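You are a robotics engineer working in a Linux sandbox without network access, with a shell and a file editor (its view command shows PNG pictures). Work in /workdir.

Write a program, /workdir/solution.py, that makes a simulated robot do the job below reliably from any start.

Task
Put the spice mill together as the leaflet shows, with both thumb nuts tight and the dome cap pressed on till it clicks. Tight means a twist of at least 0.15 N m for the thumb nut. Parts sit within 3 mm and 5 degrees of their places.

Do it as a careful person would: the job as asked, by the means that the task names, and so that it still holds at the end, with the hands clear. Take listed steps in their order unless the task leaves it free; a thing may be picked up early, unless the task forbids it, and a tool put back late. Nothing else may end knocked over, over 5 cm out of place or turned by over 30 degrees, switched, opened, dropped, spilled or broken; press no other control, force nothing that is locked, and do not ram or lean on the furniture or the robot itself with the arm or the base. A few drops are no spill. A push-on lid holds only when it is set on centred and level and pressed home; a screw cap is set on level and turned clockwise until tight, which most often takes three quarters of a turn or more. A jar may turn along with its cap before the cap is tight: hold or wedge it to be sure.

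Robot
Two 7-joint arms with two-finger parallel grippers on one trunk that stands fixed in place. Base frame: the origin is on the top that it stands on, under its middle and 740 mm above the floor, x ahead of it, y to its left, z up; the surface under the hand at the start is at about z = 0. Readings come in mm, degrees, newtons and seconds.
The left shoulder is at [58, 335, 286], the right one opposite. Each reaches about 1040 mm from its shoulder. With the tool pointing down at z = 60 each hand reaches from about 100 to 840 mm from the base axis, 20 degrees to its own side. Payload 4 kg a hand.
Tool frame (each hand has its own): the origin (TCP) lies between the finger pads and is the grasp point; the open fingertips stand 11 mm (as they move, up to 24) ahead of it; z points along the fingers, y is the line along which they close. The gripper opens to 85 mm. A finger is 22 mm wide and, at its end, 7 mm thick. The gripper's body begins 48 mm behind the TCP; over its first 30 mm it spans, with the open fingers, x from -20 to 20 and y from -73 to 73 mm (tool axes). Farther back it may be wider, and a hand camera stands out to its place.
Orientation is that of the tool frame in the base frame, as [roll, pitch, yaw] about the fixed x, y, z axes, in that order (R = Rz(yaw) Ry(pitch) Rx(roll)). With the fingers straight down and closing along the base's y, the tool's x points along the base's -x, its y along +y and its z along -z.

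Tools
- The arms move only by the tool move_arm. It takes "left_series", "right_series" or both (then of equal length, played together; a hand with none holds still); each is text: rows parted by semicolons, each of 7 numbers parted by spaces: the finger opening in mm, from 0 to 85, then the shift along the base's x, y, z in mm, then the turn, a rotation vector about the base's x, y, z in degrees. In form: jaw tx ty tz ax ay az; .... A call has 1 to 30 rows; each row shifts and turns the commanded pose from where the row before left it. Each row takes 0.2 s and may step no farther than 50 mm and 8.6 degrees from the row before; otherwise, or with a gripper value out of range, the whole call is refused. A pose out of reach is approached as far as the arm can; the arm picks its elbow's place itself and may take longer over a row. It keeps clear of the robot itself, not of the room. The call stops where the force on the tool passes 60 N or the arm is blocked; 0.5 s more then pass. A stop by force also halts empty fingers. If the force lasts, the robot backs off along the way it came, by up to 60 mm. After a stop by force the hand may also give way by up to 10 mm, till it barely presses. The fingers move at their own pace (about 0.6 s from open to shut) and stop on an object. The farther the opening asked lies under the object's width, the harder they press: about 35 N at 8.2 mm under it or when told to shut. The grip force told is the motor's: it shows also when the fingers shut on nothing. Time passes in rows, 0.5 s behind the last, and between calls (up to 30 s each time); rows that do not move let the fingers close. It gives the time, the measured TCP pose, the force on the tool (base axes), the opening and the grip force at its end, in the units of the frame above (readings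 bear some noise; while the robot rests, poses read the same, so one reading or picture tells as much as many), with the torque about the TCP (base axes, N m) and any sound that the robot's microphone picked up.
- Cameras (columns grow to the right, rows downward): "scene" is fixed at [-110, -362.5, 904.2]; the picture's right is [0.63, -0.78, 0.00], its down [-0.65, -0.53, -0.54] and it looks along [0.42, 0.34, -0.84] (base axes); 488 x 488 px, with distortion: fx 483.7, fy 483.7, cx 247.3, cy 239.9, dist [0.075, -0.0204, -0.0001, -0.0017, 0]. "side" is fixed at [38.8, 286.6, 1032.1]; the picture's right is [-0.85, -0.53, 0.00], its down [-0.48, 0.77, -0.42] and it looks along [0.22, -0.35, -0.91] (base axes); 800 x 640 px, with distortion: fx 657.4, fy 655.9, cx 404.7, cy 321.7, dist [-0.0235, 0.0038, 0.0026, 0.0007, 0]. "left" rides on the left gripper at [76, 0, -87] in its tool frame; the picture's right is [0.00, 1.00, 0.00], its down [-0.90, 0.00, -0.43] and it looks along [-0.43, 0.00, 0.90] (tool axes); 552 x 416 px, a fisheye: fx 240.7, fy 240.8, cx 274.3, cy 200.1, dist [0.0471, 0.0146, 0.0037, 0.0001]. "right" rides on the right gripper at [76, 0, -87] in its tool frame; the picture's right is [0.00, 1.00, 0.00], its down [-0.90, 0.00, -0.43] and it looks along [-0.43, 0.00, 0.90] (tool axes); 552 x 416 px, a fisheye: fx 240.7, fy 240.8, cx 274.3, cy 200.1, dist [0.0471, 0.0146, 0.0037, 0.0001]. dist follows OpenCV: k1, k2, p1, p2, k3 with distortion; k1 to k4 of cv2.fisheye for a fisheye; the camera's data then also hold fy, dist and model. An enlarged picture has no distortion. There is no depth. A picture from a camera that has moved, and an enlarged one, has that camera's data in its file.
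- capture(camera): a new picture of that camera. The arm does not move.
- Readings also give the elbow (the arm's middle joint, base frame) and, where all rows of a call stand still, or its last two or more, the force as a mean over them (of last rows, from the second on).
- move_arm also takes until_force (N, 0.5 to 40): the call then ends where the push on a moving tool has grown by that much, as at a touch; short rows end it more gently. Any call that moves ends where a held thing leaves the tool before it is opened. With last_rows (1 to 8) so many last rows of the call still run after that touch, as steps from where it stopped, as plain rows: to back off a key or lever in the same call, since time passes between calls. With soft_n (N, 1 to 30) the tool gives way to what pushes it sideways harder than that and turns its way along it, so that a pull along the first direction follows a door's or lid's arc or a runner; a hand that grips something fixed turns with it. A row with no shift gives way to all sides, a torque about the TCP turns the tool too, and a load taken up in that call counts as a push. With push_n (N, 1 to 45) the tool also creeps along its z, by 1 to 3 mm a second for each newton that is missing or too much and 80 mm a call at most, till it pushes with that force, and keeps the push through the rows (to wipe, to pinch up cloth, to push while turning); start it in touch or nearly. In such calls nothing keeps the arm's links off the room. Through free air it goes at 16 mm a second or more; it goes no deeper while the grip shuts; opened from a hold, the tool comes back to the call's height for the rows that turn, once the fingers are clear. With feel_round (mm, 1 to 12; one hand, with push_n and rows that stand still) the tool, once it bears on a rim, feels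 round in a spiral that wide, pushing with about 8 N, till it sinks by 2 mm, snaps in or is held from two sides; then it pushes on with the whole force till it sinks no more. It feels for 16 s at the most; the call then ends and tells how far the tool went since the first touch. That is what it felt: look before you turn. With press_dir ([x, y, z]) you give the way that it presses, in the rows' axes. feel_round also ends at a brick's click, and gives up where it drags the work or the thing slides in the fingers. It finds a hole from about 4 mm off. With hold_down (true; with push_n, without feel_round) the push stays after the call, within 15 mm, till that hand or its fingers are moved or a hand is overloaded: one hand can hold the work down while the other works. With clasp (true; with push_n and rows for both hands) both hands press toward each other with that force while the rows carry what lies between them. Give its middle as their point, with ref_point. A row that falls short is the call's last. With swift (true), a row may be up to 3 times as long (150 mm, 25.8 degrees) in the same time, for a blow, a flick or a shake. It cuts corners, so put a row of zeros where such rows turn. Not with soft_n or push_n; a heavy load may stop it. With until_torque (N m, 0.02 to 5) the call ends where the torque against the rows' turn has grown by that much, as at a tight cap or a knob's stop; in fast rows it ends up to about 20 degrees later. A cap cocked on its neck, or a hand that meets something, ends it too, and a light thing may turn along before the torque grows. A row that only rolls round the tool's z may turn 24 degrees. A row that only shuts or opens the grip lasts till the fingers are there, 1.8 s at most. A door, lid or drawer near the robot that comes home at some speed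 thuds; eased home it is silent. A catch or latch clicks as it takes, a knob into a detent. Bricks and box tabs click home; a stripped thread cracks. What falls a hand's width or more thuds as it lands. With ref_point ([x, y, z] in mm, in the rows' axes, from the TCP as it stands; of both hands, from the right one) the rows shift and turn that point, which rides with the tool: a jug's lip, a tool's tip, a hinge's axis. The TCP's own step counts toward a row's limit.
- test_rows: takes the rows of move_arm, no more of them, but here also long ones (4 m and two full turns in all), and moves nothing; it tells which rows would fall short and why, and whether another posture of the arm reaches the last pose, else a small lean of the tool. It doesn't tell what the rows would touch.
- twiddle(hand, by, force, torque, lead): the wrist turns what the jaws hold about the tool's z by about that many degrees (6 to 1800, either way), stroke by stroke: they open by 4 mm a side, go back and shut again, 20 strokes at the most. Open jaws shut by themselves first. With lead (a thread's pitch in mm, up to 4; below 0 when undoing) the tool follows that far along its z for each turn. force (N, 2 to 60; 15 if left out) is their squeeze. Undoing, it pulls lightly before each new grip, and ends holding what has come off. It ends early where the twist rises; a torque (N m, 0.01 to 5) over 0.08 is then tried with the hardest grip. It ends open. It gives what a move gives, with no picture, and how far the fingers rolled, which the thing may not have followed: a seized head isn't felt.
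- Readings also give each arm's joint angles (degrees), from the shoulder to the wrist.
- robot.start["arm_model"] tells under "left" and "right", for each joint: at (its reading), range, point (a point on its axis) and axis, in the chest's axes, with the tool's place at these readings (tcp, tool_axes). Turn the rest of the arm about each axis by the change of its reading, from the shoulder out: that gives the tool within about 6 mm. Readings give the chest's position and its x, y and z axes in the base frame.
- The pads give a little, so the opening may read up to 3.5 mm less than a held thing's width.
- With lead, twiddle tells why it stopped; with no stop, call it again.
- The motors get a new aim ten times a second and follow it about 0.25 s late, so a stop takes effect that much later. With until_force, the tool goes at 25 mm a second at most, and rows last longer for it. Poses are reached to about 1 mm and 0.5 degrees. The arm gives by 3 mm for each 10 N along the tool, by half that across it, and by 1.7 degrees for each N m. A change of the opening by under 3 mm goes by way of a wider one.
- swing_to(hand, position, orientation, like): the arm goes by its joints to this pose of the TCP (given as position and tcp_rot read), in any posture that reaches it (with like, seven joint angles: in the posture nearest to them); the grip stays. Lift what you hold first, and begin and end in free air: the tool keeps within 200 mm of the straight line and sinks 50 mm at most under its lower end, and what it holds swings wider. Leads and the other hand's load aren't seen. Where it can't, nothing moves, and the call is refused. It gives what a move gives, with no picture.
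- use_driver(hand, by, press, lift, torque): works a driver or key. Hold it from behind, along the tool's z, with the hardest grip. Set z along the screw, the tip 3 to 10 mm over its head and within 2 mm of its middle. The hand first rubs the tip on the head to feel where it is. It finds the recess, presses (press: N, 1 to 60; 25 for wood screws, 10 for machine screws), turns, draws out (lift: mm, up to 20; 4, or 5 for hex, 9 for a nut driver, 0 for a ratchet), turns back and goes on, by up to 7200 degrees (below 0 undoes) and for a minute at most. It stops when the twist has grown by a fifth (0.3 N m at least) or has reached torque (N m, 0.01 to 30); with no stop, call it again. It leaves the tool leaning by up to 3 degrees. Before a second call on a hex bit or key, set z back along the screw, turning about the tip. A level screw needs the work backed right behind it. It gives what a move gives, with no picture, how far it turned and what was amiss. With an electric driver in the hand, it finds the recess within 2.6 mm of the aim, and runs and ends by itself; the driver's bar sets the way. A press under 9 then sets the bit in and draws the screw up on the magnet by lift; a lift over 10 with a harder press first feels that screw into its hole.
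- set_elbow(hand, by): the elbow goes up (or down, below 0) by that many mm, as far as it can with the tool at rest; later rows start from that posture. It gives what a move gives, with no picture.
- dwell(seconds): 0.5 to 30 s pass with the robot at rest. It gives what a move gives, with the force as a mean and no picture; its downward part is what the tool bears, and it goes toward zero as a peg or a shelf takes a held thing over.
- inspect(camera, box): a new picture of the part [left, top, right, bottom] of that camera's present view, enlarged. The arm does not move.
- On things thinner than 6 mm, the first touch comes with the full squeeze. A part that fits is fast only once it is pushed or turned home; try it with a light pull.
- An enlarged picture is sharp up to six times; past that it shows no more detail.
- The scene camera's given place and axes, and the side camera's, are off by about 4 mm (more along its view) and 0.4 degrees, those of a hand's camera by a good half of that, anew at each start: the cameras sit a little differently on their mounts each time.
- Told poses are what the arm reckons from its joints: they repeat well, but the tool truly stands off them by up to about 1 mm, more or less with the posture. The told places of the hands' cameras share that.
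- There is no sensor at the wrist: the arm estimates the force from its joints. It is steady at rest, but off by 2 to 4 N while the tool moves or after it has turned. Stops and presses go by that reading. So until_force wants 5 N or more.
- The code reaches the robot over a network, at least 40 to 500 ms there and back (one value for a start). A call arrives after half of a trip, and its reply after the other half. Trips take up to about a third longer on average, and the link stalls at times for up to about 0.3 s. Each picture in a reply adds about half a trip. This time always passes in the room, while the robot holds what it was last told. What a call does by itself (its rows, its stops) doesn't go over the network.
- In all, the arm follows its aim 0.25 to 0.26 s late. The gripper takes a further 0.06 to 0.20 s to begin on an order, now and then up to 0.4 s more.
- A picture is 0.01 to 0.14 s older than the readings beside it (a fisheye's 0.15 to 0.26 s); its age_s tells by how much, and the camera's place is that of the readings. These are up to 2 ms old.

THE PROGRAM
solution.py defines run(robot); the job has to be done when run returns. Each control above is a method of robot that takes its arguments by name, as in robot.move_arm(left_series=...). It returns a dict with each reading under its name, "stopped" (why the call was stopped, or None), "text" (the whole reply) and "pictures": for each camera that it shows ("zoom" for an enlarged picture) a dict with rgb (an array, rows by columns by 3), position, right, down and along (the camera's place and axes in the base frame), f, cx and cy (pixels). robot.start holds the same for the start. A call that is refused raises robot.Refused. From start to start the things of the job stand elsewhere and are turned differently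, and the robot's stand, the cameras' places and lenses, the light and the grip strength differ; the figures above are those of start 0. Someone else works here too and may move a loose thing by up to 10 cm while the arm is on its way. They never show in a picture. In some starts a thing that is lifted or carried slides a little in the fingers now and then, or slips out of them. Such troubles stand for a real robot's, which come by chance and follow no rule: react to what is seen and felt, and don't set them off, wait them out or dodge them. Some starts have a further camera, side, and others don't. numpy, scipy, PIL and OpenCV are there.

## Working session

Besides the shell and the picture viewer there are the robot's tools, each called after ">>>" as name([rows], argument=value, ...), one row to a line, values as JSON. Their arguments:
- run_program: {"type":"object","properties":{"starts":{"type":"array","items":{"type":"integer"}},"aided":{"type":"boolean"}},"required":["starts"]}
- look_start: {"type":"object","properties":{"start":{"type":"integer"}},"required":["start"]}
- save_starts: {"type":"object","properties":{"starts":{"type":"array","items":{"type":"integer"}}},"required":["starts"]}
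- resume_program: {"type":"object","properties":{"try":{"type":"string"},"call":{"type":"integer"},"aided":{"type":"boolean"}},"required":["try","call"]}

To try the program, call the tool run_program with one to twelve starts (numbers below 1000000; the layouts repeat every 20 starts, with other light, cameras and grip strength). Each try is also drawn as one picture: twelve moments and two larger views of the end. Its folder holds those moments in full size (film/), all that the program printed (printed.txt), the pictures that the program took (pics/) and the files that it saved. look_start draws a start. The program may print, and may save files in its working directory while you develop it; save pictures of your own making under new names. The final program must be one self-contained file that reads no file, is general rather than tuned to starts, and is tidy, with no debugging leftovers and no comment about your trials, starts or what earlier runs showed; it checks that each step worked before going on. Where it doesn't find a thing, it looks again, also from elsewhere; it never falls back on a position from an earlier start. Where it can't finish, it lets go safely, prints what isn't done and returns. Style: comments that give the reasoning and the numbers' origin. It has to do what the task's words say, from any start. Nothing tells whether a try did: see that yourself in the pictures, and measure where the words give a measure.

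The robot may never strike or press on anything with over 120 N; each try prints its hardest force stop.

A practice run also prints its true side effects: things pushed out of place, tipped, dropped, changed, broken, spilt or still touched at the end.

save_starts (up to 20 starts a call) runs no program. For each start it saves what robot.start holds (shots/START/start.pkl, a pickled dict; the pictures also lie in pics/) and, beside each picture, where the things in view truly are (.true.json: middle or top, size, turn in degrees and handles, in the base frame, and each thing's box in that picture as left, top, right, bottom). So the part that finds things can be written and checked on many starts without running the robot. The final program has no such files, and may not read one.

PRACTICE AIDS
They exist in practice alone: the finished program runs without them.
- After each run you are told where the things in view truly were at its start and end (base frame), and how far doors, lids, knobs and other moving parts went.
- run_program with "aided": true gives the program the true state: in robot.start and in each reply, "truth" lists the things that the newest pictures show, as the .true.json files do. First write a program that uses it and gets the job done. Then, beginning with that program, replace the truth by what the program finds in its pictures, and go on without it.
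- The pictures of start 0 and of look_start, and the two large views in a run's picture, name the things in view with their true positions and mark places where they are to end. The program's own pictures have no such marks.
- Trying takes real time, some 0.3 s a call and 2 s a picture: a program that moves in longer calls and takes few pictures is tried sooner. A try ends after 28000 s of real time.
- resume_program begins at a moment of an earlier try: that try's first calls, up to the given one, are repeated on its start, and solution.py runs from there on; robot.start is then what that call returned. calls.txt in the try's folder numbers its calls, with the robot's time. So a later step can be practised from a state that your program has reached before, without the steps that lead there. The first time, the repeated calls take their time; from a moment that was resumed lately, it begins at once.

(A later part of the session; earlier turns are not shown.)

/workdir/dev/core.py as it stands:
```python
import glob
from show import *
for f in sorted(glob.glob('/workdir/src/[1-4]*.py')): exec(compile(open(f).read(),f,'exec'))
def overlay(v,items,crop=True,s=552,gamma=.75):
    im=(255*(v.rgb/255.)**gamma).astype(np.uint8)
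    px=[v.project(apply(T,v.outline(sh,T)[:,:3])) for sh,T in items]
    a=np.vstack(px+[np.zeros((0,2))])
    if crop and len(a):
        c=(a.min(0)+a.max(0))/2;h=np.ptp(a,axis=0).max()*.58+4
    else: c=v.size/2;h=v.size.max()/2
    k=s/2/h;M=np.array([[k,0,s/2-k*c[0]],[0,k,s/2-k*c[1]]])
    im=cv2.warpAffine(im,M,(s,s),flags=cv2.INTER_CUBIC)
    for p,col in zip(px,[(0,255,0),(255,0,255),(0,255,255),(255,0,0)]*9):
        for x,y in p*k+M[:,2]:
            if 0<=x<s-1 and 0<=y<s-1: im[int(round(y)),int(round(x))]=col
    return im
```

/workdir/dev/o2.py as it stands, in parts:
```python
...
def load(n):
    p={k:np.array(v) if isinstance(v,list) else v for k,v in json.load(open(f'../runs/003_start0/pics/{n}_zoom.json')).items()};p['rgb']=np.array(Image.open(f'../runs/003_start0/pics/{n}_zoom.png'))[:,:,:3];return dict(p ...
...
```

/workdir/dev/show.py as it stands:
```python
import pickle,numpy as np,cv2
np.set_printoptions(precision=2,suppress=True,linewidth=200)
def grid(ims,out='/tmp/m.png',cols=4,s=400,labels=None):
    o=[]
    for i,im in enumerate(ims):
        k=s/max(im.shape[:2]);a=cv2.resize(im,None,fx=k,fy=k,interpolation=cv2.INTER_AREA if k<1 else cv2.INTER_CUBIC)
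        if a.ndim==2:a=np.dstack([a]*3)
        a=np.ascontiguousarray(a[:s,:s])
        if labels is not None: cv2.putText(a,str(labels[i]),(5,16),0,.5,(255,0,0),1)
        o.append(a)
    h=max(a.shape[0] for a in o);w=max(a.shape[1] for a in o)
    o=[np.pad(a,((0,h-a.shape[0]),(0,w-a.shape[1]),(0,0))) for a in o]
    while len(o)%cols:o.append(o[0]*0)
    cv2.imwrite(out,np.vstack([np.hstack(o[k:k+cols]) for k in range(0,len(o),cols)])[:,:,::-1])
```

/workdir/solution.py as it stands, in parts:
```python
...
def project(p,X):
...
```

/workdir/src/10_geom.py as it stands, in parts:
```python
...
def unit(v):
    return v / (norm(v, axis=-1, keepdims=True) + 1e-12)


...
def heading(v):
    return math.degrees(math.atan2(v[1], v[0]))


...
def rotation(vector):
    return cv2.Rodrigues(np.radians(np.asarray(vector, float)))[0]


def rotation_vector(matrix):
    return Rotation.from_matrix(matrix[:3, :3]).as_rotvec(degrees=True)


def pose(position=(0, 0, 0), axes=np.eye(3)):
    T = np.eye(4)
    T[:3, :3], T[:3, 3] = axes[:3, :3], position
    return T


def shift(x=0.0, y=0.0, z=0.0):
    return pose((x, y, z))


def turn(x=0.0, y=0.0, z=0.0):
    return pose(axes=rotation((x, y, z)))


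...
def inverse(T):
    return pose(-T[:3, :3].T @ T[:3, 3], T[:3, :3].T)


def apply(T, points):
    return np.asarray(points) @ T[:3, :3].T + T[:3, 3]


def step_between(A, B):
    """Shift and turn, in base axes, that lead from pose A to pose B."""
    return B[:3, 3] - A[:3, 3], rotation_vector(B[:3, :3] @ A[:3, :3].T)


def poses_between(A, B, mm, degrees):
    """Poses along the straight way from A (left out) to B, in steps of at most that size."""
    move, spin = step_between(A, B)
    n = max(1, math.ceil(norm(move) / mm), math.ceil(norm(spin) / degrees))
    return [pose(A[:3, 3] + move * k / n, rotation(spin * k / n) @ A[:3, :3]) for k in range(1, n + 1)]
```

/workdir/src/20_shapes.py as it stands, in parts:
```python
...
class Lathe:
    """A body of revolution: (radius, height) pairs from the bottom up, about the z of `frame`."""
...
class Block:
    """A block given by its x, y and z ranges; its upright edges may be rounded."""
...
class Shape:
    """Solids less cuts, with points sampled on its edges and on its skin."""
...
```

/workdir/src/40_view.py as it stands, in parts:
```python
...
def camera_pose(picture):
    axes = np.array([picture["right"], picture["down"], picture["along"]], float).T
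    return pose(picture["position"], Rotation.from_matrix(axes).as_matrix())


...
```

View /tmp/m.png

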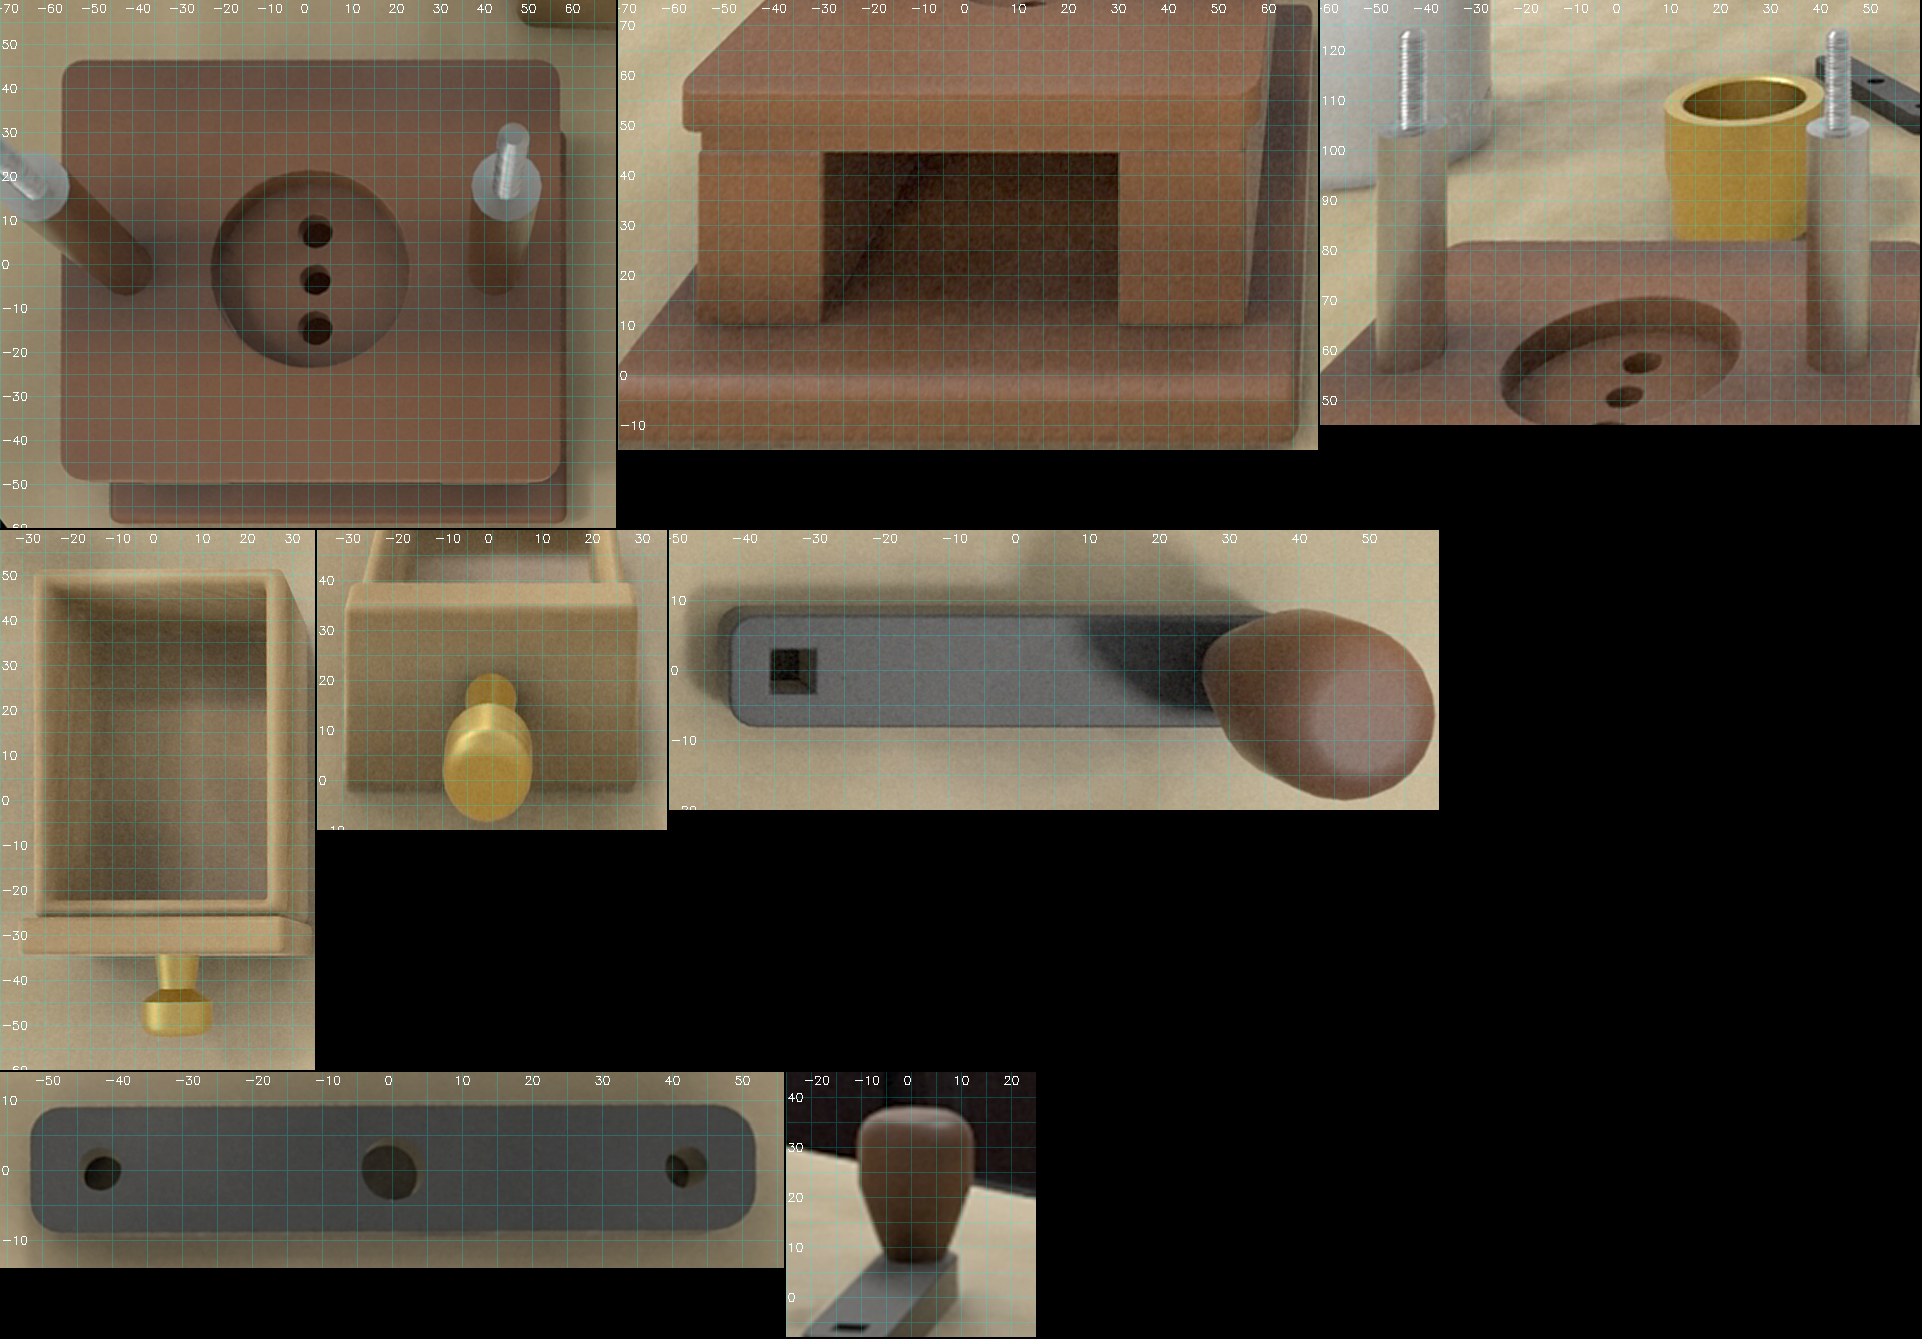

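```bash
cd /workdir; cat > src/30_parts.py <<'E'
# ----------------------------------------------------------------------------
# The mill's parts and the gripper. All sizes are measured on enlarged pictures.
# Each part's origin is in its underside, on the axis by which it is fitted.
# ----------------------------------------------------------------------------

POST_X = 42.0


def bore(radius, bottom, top, x=0.0, y=0.0, stuff=None):
    return Lathe([(radius, bottom - 0.1), (radius, top + 0.1)], stuff, shift(x, y))


def tube(outer, inner, height, spacing):
    """A steel tube with 0.6 mm chamfers."""
    return Shape([Lathe([(outer - 0.6, 0), (outer, 0.6), (outer, height - 0.6), (outer - 0.6, height)], "steel")],
                 [Lathe([(inner + 0.6, -0.1), (inner, 0.6), (inner, height - 0.6), (inner + 0.6, height + 0.1)])],
                 spacing)


SHAPES = {
    "box": Shape(
        [Block(65, 56, (0, 9.5), "walnut", 2), Block(55, 46, (9.5, 52), "walnut"), Block(57, 48, (52, 59), "walnut", 5)]
        + [Lathe([(6.5, 59), (6.5, 104), (2.4, 104), (2.4, 123), (1.7, 124)], None, shift(x), smooth=[3])
           for x in (-POST_X, POST_X)],
        [Block(30, (-46.1, 34), (9.6, 46)), bore(22.5, 52.1, 59, stuff="walnut"), bore(3.4, 46, 52),
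         bore(3.9, 46, 52, y=11.5), bore(3.9, 46, 52, y=-11.5)], 2.0),
    "drawer": Shape(
        [Block(27, (-25.5, 52.5), (0, 32), "beech", 1), Block(29, (-33.5, -25.5), (0, 36), "beech", 1),
         Lathe([(5, 0), (4.3, 8), (8, 11.5), (8, 17), (6, 19)], "brass", shift(0, -33.5, 18) @ turn(x=90))],
        [Block(23, (-21.5, 48.5), (4, 32.1), "beech")], 2.0),
    "ring": tube(22, 14.5, 20, 1.2),
    "spindle": Shape(
        [Lathe([(2, 0), (3, 1), (3, 5), (13.5, 5), (13.5, 9), (7, 24)], "steel", smooth=[4]),
         Lathe([(4, 24), (4, 90)]), Block(3, 3, (90, 99)), Lathe([(2.2, 99), (2.2, 107), (1.3, 108)], smooth=[1])],
        spacing=0.8),
    "hopper": Shape(
        [Lathe([(27, 0), (27, 13), (29, 22), (29, 45)], "brass", smooth=[1, 2])],
        [Lathe([(22.5, -0.1), (22.5, 44), (23.6, 45.1)], "brass")], 1.5),
    "bridge": Shape(
        [Block(52, 9, (0, 9), "black", 5)], [bore(4.4, 0, 9), bore(3, 0, 9, POST_X), bore(3, 0, 9, -POST_X)], 1.2),
    "nut": Shape(
        [Lathe([(7, 0), (7, 4), (11.8, 4), (11.8, 13.4), (11.2, 14)], "brass")],
        [Lathe([(2.4, -0.1), (2.4, 13.3), (3.2, 14.1)])], 0.7),
    "collar": tube(9, 4.4, 22, 0.6),
    "crank": Shape(
        [Block((-9, 71), 8, (0, 9), "black", 4),
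         Lathe([(6, 9), (11, 23), (11.5, 32), (10, 36), (6.5, 38)], "walnut", shift(63.5), smooth=[1, 2])],
        [Block(3.35, 3.35, (-0.1, 9.1))], 1.0),
    "cap": Shape([Lathe([(9, 0), (9, 7.3), (8.6, 8), (8.6, 10.5), (4.5, 17)], "brass", smooth=[2])], spacing=0.6),
    "holder": Shape([Block(30, 30, (0, 16), "beech", 6)], [bore(3.4, 8, 16)], 1.5),
}


def fingertip(opening):
    """How far the fingertips stand ahead of the TCP: they swing on 57 mm links, from 11 (open) to 24 (shut)."""
    return 24.3 - 57 * (1 - math.sqrt(1 - ((opening / 2 - 5.7) / 57) ** 2))


E
cat > src/50_arm.py <<'E'
# ----------------------------------------------------------------------------
# One arm: its kinematics, its moves and its camera.
# ----------------------------------------------------------------------------

class Setback(Exception):
    """Something didn't go as planned; the step is begun again from what can be seen."""


def downward(x, y, z, yaw=0.0):
    """The tool pointing straight down, its camera side toward `yaw`."""
    return shift(x, y, z) @ turn(z=yaw) @ turn(x=180)


class Arm:
    def __init__(self, robot, side):
        self.robot, self.side = robot, side
        self.sign = 1 if side == "left" else -1
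        model = robot.start["arm_model"][side]
        chest = pose(robot.start["chest position"], np.array(robot.start["chest axes"]).T)
        self.joint_points = apply(chest, model["point"])
        self.joint_axes = unit(np.array(model["axis"]) @ chest[:3, :3].T)
        self.joint_zero, self.limits = np.array(model["at"]), np.array(model["range"])
        self.tool_zero = chest @ pose(model["tcp"], Rotation.from_matrix(np.array(model["tool_axes"]).T).as_matrix())
        self.read(robot.start)
        self.aim, self.jaw = self.tool.copy(), min(self.width, 85.0)
        self.lens = robot.start["pictures"][side]
        self.mount = inverse(self.tool) @ camera_pose(self.lens)

    def read(self, reply):
        self.tool = pose(reply[self.side + "_position"],
                         Rotation.from_euler("xyz", reply[self.side + "_tcp_rot"], degrees=True).as_matrix())
        self.joints = np.array(reply[self.side + "_joint angles"])
        self.width = reply[self.side + "_grip_width"]
        self.force = np.array(reply[self.side + "_wrist_force"])
        self.reply = reply

    def forward(self, joints):
        """The tool's pose, and a point and an axis for each joint."""
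        R, t, points, axes = np.eye(3), np.zeros(3), np.empty((7, 3)), np.empty((7, 3))
        for k, angle in enumerate(joints - self.joint_zero):
            points[k], axes[k] = R @ self.joint_points[k] + t, R @ self.joint_axes[k]
            Q = rotation(axes[k] * angle)
            R, t = Q @ R, Q @ (t - points[k]) + points[k]
        return pose(t, R) @ self.tool_zero, points, axes

    def follow(self, joints, target):
        """The joints at a nearby pose. Like the robot's own controller, this takes the least joint motion."""
        for _ in range(6):
            tool, points, axes = self.forward(joints)
            move, spin = step_between(tool, target)
            if norm(move) < 1 and norm(spin) < 0.3:
                return joints
            jacobian = np.vstack([np.cross(axes, tool[:3, 3] - points).T / 1000, axes.T])
            error = np.r_[move / 1000, np.radians(spin)]
            joints = joints + np.degrees(jacobian.T @ np.linalg.solve(jacobian @ jacobian.T + 1e-6 * np.eye(6), error))
        return None

    def send(self, rows, **options):
        text = "; ".join(" ".join(f"{value:.3f}" for value in row) for row in rows)
        reply = self.robot.move_arm(**{self.side + "_series": text}, **options)
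        self.read(reply)
        for row in rows:
            self.aim = pose(self.aim[:3, 3] + row[1:4], rotation(row[4:]) @ self.aim[:3, :3])
        if reply["stopped"] or "out of reach" in reply["text"] or options.get("push_n") or options.get("soft_n"):
            self.aim = self.tool.copy()
        return reply

    def rows_to(self, targets, speed):
        poses = [self.aim]
        for target in targets:
            poses += poses_between(poses[-1], target, speed * 0.2, 8.4)
        return [np.r_[self.jaw, np.concatenate(step_between(a, b))] for a, b in zip(poses, poses[1:])]

    def move(self, *targets, jaw=None, speed=220, rest=0, **options):
        if jaw is not None:
            self.jaw = jaw
        rows = self.rows_to(targets or [self.aim], speed) + [np.r_[self.jaw, np.zeros(6)]] * rest
        for k in range(0, len(rows), 30):
            reply = self.send(rows[k:k + 30], **options)
            if reply["stopped"] or "out of reach" in reply["text"]:
                break
        return reply

    def swing(self, target, like):
        angles = Rotation.from_matrix(target[:3, :3]).as_euler("xyz", degrees=True)
        self.read(self.robot.swing_to(hand=self.side, position=target[:3, 3].tolist(),
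                                      orientation=angles.tolist(), like=like.tolist()))
        self.aim = target.copy()

    def zoom(self, points):
        pixels = project(self.lens, self.tool @ self.mount, points)
        size = np.array(self.lens["rgb"].shape[1::-1])
        half = min(max(np.ptp(pixels, axis=0).max() / 2, 46), size.min() / 2)
        middle = np.clip((pixels.min(0) + pixels.max(0)) / 2, half, size - half)
        box = [int(round(v)) for v in (*(middle - half), *(middle + half))]
        return self.robot.inspect(camera=self.side, box=box)["pictures"]["zoom"]


E
cat > dev/spy.py <<'E'
import pickle,time,re
import numpy as np
def log(*a):
    with open('log.txt','a') as f: print(*a,file=f)
class Spy:
    """logs every call of the robot"""
    def __init__(s,robot): s._r=robot;s.start=robot.start;s.Refused=robot.Refused;s.n=0;s.truth=robot.start.get('truth')
    def __getattr__(s,name):
        def call(**k):
            s.n+=1
            try: r=getattr(s._r,name)(**k)
            except s.Refused as e: log(s.n,name,'REFUSED',e);raise
            s.truth=r.get('truth',s.truth)
            if name in('inspect','capture'): log(s.n,name,k);return r
            if name=='test_rows': log(s.n,name,r['text']);return r
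            sides=[k['hand']] if 'hand' in k else [h for h in('left','right') if h+'_series' in k] or ['left','right']
            o={a:b for a,b in k.items() if not a.endswith('series') and a not in('hand','like','position','orientation')}
            ex=[l for l in r['text'].split('\n') if not l.startswith(('t:','left_','right_','chest','left joints allow','right joints allow','stops so far','hardest press of'))]
            for h in sides:
                log(s.n,name[:5],h[0],o or '','t',r['t'],r[h+'_position'],r[h+'_tcp_rot'],'F',r[h+'_wrist_force'],'M',r[h+'_moment'],'w',r[h+'_grip_width'],r[h+'_grip_force'],ex or '','| q',[round(x) for x in r[h+'_joint angles']])
            return r
        return call
E
cat > dev/e4.py <<'E'
import sys;sys.path.insert(0,'/workdir/dev')
from spy import *
NAMES={'wooden mill box':'box','little mill drawer':'drawer','grinding ring':'ring','grinding spindle':'spindle','brass hopper':'hopper','bearing bridge':'bridge','steel collar':'collar','mill crank':'crank','thumb nut':'nut','dome cap':'cap','spindle holder':'holder'}
def run(robot):
    t0=time.time()
    robot=Spy(robot);D=[]
    truth=robot.start['truth']
    L,R=Arm(robot,'left'),Arm(robot,'right')
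    def keep(A,name,pic,**k): D.append(dict(name=name,side=A.side,pic=pic,T=A.tool,q=A.joints,w=A.width,aim=A.aim,**k))
    ball=lambda c,r:np.array(c)+r*np.r_[np.eye(3),-np.eye(3)]
    for A in (L,R):
        A.move(pose([430,A.sign*300,380],A.aim))
    box=[t for t in truth if t['name']=='wooden mill box'][0]
    for A in (L,R):
        A.home=downward(430,A.sign*330,330)
        q=np.array([0,10,0,90,0,80,0.]);T=A.forward(q)[0]
        for P in poses_between(T,A.home,20,8): q=A.follow(q,P)
        A.q0=q;log(q)
        A.swing(A.home,q)
    for A in (L,R):
        A.move(jaw=85,rest=1);keep(A,'open',A.zoom(apply(A.tool,[[11,50,12],[11,-50,-27],[11,50,-27]])))
        A.move(jaw=0,rest=1)
        for k in range(2): keep(A,'shut',A.zoom(apply(A.tool,[[11,12,29],[11,-12,-19]])))
        keep(A,'survey',robot.capture(camera=A.side)['pictures'][A.side])
        for far in (True,False):
            if not far:
                A.move(downward(230,A.sign*150,330),rest=1);keep(A,'survey',robot.capture(camera=A.side)['pictures'][A.side])
            for t in truth:
                if t['name'] in NAMES and (t['centre'][1]>0)==(A is L) and (t['centre'][0]>300)==far:
                    keep(A,NAMES[t['name']],A.zoom(ball(t['centre'],max(t['size'])*.6+10)),truth=t)
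        x,y,_=box['centre'];az=heading(np.array([x-60,y-A.sign*330]))
        for yaw,z in ((-110,190),(0,160),(110,190)):
            A.move(downward(x,y,z,az+yaw)@shift(-25),rest=2);keep(A,'boxnear',A.zoom(ball([x,y,60],75)),truth=box)
        A.move(pose([x,y,330],A.aim),A.home)
    pickle.dump(dict(D=D,truth=truth,start=robot.start),open('D.pkl','wb'))
    log('real',time.time()-t0,time.ctime())
E
cat src/[1-5]*.py dev/e4.py > solution.py
```

```text
(no output)
```

>>> run_program(starts=[0,2,4,7,8,17], aided=true)

```text
start 0: the program ran to its end; ended at 66 s after 46 calls; force stops 0; side effects: none; picture: runs/007_start0/film.png
truly, at the start (base frame, mm): wooden mill box middle [262.0, 78.0, 62.0], turned 2.0 degrees; little mill drawer middle [218.0, -286.0, 18.0], turned 75.0 degrees; grinding ring middle [407.0, 9.0, 10.0], turned -85.0 degrees; grinding spindle middle [347.0, 276.0, 54.0], turned 31.0 degrees; brass hopper middle [237.0, 269.0, 22.0], turned 103.0 degrees; bearing bridge middle [269.0, 397.0, 5.0], turned 127.0 degrees; steel collar middle [309.0, -108.0, 11.0], turned 176.0 degrees; mill crank middle [3.0, -130.0, 19.0], turned -142.0 degrees; thumb nut middle [196.0, -145.0, 7.0], turned -150.0 degrees; thumb nut middle [348.0, -186.0, 7.0], turned -176.0 degrees; dome cap middle [345.0, -242.0, 9.0], turned -140.0 degrees; leaflet middle [579.0, 40.0, 133.0], turned -90.0 degrees; spindle holder middle [340.0, 200.0, 8.0], turned -90.0 degrees
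truly, at the end (base frame, mm): wooden mill box middle [262.0, 78.0, 62.0], turned 2.0 degrees; little mill drawer middle [218.0, -286.0, 18.0], turned 75.0 degrees; grinding ring middle [407.0, 9.0, 10.0], turned -85.0 degrees; grinding spindle middle [347.0, 276.0, 54.0], turned 31.0 degrees; brass hopper middle [237.0, 269.0, 22.0], turned 103.0 degrees; bearing bridge middle [269.0, 397.0, 5.0], turned 127.0 degrees; steel collar middle [309.0, -108.0, 11.0], turned 176.0 degrees; mill crank middle [3.0, -130.0, 19.0], turned -142.0 degrees; thumb nut middle [196.0, -145.0, 7.0], turned -150.0 degrees; thumb nut middle [348.0, -186.0, 7.0], turned -176.0 degrees; dome cap middle [345.0, -242.0, 9.0], turned -140.0 degrees; spindle holder middle [340.0, 200.0, 8.0], turned -90.0 degrees; leaflet middle [579.0, 40.0, 133.0], turned -90.0 degrees

start 2: the program ran to its end; ended at 63 s after 46 calls; force stops 0; side effects: none; picture: runs/007_start2/film.png
truly, at the start (base frame, mm): wooden mill box middle [210.0, -109.0, 62.0], turned -88.0 degrees; little mill drawer middle [382.0, -91.0, 18.0], turned -44.0 degrees; grinding ring middle [337.0, 227.0, 10.0], turned -73.0 degrees; grinding spindle middle [455.0, 216.0, 54.0], turned -27.0 degrees; brass hopper middle [290.0, 339.0, 22.0], turned 91.0 degrees; bearing bridge middle [227.0, 40.0, 5.0], turned -54.0 degrees; steel collar middle [349.0, -185.0, 11.0], turned -47.0 degrees; mill crank middle [346.0, 60.0, 19.0], turned 131.0 degrees; thumb nut middle [97.0, -235.0, 7.0], turned 84.0 degrees; thumb nut middle [249.0, -278.0, 7.0], turned 82.0 degrees; dome cap middle [179.0, -284.0, 9.0], turned -179.0 degrees; leaflet middle [629.0, -10.0, 133.0], turned -90.0 degrees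; spindle holder middle [390.0, 150.0, 8.0], turned -90.0 degrees
truly, at the end (base frame, mm): wooden mill box middle [210.0, -109.0, 62.0], turned -88.0 degrees; little mill drawer middle [382.0, -91.0, 18.0], turned -44.0 degrees; grinding ring middle [337.0, 227.0, 10.0], turned -73.0 degrees; grinding spindle middle [455.0, 216.0, 54.0], turned -27.0 degrees; brass hopper middle [290.0, 339.0, 22.0], turned 91.0 degrees; bearing bridge middle [227.0, 40.0, 5.0], turned -54.0 degrees; steel collar middle [349.0, -185.0, 11.0], turned -47.0 degrees; mill crank middle [346.0, 60.0, 19.0], turned 131.0 degrees; thumb nut middle [97.0, -235.0, 7.0], turned 84.0 degrees; thumb nut middle [249.0, -278.0, 7.0], turned 82.0 degrees; dome cap middle [179.0, -284.0, 9.0], turned -179.0 degrees; spindle holder middle [390.0, 150.0, 8.0], turned -90.0 degrees; leaflet middle [629.0, -10.0, 133.0], turned -90.0 degrees

start 4: the program ran to its end; ended at 63 s after 46 calls; force stops 0; side effects: none; picture: runs/007_start4/film.png
truly, at the start (base frame, mm): wooden mill box middle [335.0, 0.0, 62.0], turned -86.0 degrees; little mill drawer middle [198.0, -143.0, 18.0], turned 133.0 degrees; grinding ring middle [393.0, 228.0, 10.0], turned 175.0 degrees; grinding spindle middle [286.0, 104.0, 15.0], turned -178.0 degrees; brass hopper middle [121.0, 48.0, 22.0], turned -7.0 degrees; bearing bridge middle [359.0, 280.0, 5.0], turned -178.0 degrees; steel collar middle [194.0, -15.0, 11.0], turned 29.0 degrees; mill crank middle [363.0, -176.0, 19.0], turned 24.0 degrees; thumb nut middle [437.0, -28.0, 7.0], turned 94.0 degrees; thumb nut middle [235.0, -325.0, 7.0], turned 18.0 degrees; dome cap middle [375.0, -122.0, 9.0], turned 180.0 degrees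; leaflet middle [579.0, -10.0, 133.0], turned -90.0 degrees; spindle holder middle [262.0, 190.0, 8.0], turned -86.0 degrees
truly, at the end (base frame, mm): wooden mill box middle [335.0, 0.0, 62.0], turned -86.0 degrees; little mill drawer middle [198.0, -143.0, 18.0], turned 133.0 degrees; grinding ring middle [393.0, 228.0, 10.0], turned 175.0 degrees; grinding spindle middle [286.0, 104.0, 15.0], turned -178.0 degrees; brass hopper middle [121.0, 48.0, 22.0], turned -7.0 degrees; bearing bridge middle [359.0, 280.0, 5.0], turned -178.0 degrees; steel collar middle [194.0, -15.0, 11.0], turned 29.0 degrees; mill crank middle [363.0, -176.0, 19.0], turned 24.0 degrees; thumb nut middle [437.0, -28.0, 7.0], turned 94.0 degrees; thumb nut middle [235.0, -325.0, 7.0], turned 18.0 degrees; dome cap middle [375.0, -122.0, 9.0], turned 180.0 degrees; spindle holder middle [262.0, 190.0, 8.0], turned -86.0 degrees; leaflet middle [579.0, -10.0, 133.0], turned -90.0 degrees

start 7: the program ran to its end; ended at 69 s after 46 calls; force stops 0; side effects: none; picture: runs/007_start7/film.png
truly, at the start (base frame, mm): wooden mill box middle [297.0, 27.0, 62.0], turned 8.0 degrees; little mill drawer middle [291.0, -133.0, 18.0], turned -88.0 degrees; grinding ring middle [117.0, 224.0, 10.0], turned -24.0 degrees; grinding spindle middle [242.0, 134.0, 54.0], turned 151.0 degrees; brass hopper middle [265.0, 252.0, 22.0], turned 76.0 degrees; bearing bridge middle [534.0, 270.0, 5.0], turned -156.0 degrees; steel collar middle [408.0, -71.0, 11.0], turned 77.0 degrees; mill crank middle [451.0, -146.0, 19.0], turned -121.0 degrees; thumb nut middle [431.0, -424.0, 7.0], turned 111.0 degrees; thumb nut middle [317.0, -235.0, 7.0], turned 154.0 degrees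; dome cap middle [224.0, -229.0, 9.0], turned 95.0 degrees; spindle holder middle [390.0, 150.0, 8.0], turned -90.0 degrees; leaflet middle [608.0, -24.0, 133.0], turned -87.0 degrees
truly, at the end (base frame, mm): wooden mill box middle [297.0, 27.0, 62.0], turned 8.0 degrees; little mill drawer middle [291.0, -133.0, 18.0], turned -88.0 degrees; grinding ring middle [117.0, 224.0, 10.0], turned -24.0 degrees; grinding spindle middle [242.0, 134.0, 54.0], turned 151.0 degrees; brass hopper middle [265.0, 252.0, 22.0], turned 76.0 degrees; bearing bridge middle [534.0, 270.0, 5.0], turned -156.0 degrees; steel collar middle [408.0, -71.0, 11.0], turned 77.0 degrees; mill crank middle [451.0, -146.0, 19.0], turned -121.0 degrees; thumb nut middle [431.0, -424.0, 7.0], turned 111.0 degrees; thumb nut middle [317.0, -235.0, 7.0], turned 154.0 degrees; dome cap middle [224.0, -229.0, 9.0], turned 95.0 degrees; spindle holder middle [390.0, 150.0, 8.0], turned -90.0 degrees; leaflet middle [608.0, -24.0, 133.0], turned -87.0 degrees

start 8: the program ran to its end; ended at 71 s after 46 calls; force stops 0; side effects: none; picture: runs/007_start8/film.png
truly, at the start (base frame, mm): wooden mill box middle [301.0, -29.0, 62.0], turned 95.0 degrees; little mill drawer middle [120.0, -23.0, 18.0], turned -48.0 degrees; grinding ring middle [75.0, 115.0, 10.0], turned -86.0 degrees; grinding spindle middle [422.0, 142.0, 54.0], turned -77.0 degrees; brass hopper middle [227.0, 307.0, 22.0], turned -31.0 degrees; bearing bridge middle [413.0, 312.0, 5.0], turned 27.0 degrees; steel collar middle [392.0, -140.0, 11.0], turned 72.0 degrees; mill crank middle [229.0, 105.0, 19.0], turned -32.0 degrees; thumb nut middle [445.0, -163.0, 7.0], turned -102.0 degrees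; thumb nut middle [243.0, -146.0, 7.0], turned -127.0 degrees; dome cap middle [309.0, -424.0, 9.0], turned 80.0 degrees; leaflet middle [579.0, 40.0, 133.0], turned -90.0 degrees; spindle holder middle [340.0, 200.0, 8.0], turned -90.0 degrees
truly, at the end (base frame, mm): wooden mill box middle [301.0, -29.0, 62.0], turned 95.0 degrees; little mill drawer middle [120.0, -23.0, 18.0], turned -48.0 degrees; grinding ring middle [75.0, 115.0, 10.0], turned -86.0 degrees; grinding spindle middle [422.0, 142.0, 54.0], turned -77.0 degrees; brass hopper middle [227.0, 307.0, 22.0], turned -31.0 degrees; bearing bridge middle [413.0, 312.0, 5.0], turned 27.0 degrees; steel collar middle [392.0, -140.0, 11.0], turned 72.0 degrees; mill crank middle [229.0, 105.0, 19.0], turned -32.0 degrees; thumb nut middle [445.0, -163.0, 7.0], turned -102.0 degrees; thumb nut middle [243.0, -146.0, 7.0], turned -127.0 degrees; dome cap middle [309.0, -424.0, 9.0], turned 80.0 degrees; spindle holder middle [340.0, 200.0, 8.0], turned -90.0 degrees; leaflet middle [579.0, 40.0, 133.0], turned -90.0 degrees

start 17: the program ran to its end; ended at 66 s after 46 calls; force stops 0; side effects: none; picture: runs/007_start17/film.png
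truly, at the start (base frame, mm): wooden mill box middle [248.0, 42.0, 62.0], turned 21.0 degrees; little mill drawer middle [239.0, -156.0, 18.0], turned 105.0 degrees; grinding ring middle [412.0, -73.0, 10.0], turned -64.0 degrees; grinding spindle middle [242.0, 267.0, 54.0], turned 153.0 degrees; brass hopper middle [125.0, 174.0, 22.0], turned -83.0 degrees; bearing bridge middle [24.0, 219.0, 5.0], turned -147.0 degrees; steel collar middle [178.0, -254.0, 11.0], turned -172.0 degrees; mill crank middle [381.0, 33.0, 19.0], turned 69.0 degrees; thumb nut middle [284.0, -380.0, 7.0], turned -40.0 degrees; thumb nut middle [335.0, -140.0, 7.0], turned 98.0 degrees; dome cap middle [346.0, -243.0, 9.0], turned 34.0 degrees; leaflet middle [579.0, 40.0, 133.0], turned -90.0 degrees; spindle holder middle [340.0, 200.0, 8.0], turned -90.0 degrees
truly, at the end (base frame, mm): wooden mill box middle [248.0, 42.0, 62.0], turned 21.0 degrees; little mill drawer middle [239.0, -156.0, 18.0], turned 105.0 degrees; grinding ring middle [412.0, -73.0, 10.0], turned -64.0 degrees; grinding spindle middle [242.0, 267.0, 54.0], turned 153.0 degrees; brass hopper middle [125.0, 174.0, 22.0], turned -83.0 degrees; bearing bridge middle [24.0, 219.0, 5.0], turned -147.0 degrees; steel collar middle [178.0, -254.0, 11.0], turned -172.0 degrees; mill crank middle [381.0, 33.0, 19.0], turned 69.0 degrees; thumb nut middle [284.0, -380.0, 7.0], turned -40.0 degrees; thumb nut middle [335.0, -140.0, 7.0], turned 98.0 degrees; dome cap middle [346.0, -243.0, 9.0], turned 34.0 degrees; spindle holder middle [340.0, 200.0, 8.0], turned -90.0 degrees; leaflet middle [579.0, 40.0, 133.0], turned -90.0 degrees
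```

```bash
cd /workdir/dev; tail -qn1 ../runs/007_start*/log.txt; head -6 ../runs/007_start0/log.txt | cut -c1-200; python3 - <<'E'
from core import *
ims=[]
for s in (2,7,8):
    D=pickle.load(open(f'../runs/007_start{s}/D.pkl','rb'))['D']
    ims+=[d['pic']['rgb'] for d in D if d['name']=='survey']
    for side in('left','right'):
        a=np.array([np.r_[(inverse(d['T'])@camera_pose(d['pic']))[:3,3],rotation_vector(inverse(d['T'])@camera_pose(d['pic'])@turn(z=-90))] for d in D if d['side']==side])
        print(s,side,a.mean(0),a.std(0))
    print([d['pic']['position'] for d in D if d['name']=='shut'])
grid(ims,cols=4,s=480)
E
```

```text
real 95.86035251617432 Tue Dec 22 22:35:46 2026
real 94.29445433616638 Tue Dec 22 22:35:46 2026
real 93.04836559295654 Tue Dec 22 22:35:44 2026
real 89.35648965835571 Tue Dec 22 22:36:02 2026
real 92.25503587722778 Tue Dec 22 22:36:06 2026
real 96.08689546585083 Tue Dec 22 22:35:47 2026
1 move_ l  t 1.4 [429.6, 299.7, 380.6] [-179.8, 0.1, 179.9] F [-0.3, -0.5, 0.4] M [0.09, 0.07, 0.15] w 85.2 0.0  | q [-43, 16, -64, 83, 14, 89, 160]
2 move_ r  t 2.4 [430.0, -300.0, 380.3] [179.9, 0.3, 179.9] F [0.9, 0.3, 1.0] M [0.01, 0.22, 0.0] w 85.2 0.1  | q [-50, 28, -88, 83, 28, 95, 145]
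[-2.00055904e-01  8.47386048e+00 -4.70810308e-03  9.30001769e+01
  1.67496999e-03  7.85303993e+01  2.17520748e-01]
3 swing l  t 11.2 [430.0, 329.5, 329.8] [-179.9, -0.2, -0.1] F [0.6, -2.2, 1.4] M [0.97, 0.76, 0.05] w 85.2 0.1  | q [-1, 8, -2, 93, 0, 78, 0]
[-2.13468094e-01  8.42302985e+00  5.00165720e-03  9.30701447e+01
2 left [ 75.86   0.12 -85.9   -0.1  -25.52  -0.02] [0.2  0.13 0.09 0.04 0.05 0.03]
2 right [ 75.76   0.18 -87.05  -0.07 -25.5   -0.03] [0.12 0.18 0.09 0.06 0.04 0.02]
[array([506.5, 330.3, 415.4]), array([506.5, 330.3, 415.4]), array([ 505.5, -329.7,  416.9]), array([ 505.5, -329.7,  416.9])]
7 left [ 75.46   0.07 -86.08   0.04 -25.61   0.1 ] [0.18 0.15 0.13 0.07 0.1  0.02]
7 right [ 75.61  -0.07 -87.26   0.06 -25.56   0.03] [0.25 0.15 0.3  0.07 0.06 0.02]
[array([505.8, 329.7, 415.9]), array([505.8, 329.7, 415.9]), array([ 505.7, -329.4,  417.3]), array([ 505.7, -329.3,  417.3])]
8 left [ 75.95  -0.47 -86.28  -0.02 -25.53  -0.04] [0.2  0.64 0.22 0.05 0.03 0.03]
8 right [ 75.85   0.03 -87.08   0.01 -25.5   -0.04] [0.23 0.09 0.07 0.02 0.02 0.01]
[array([506. , 330.5, 416.6]), array([506. , 330.5, 416.6]), array([ 505.6, -330.3,  417.3]), array([ 505.6, -330.3,  417.3])]
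```

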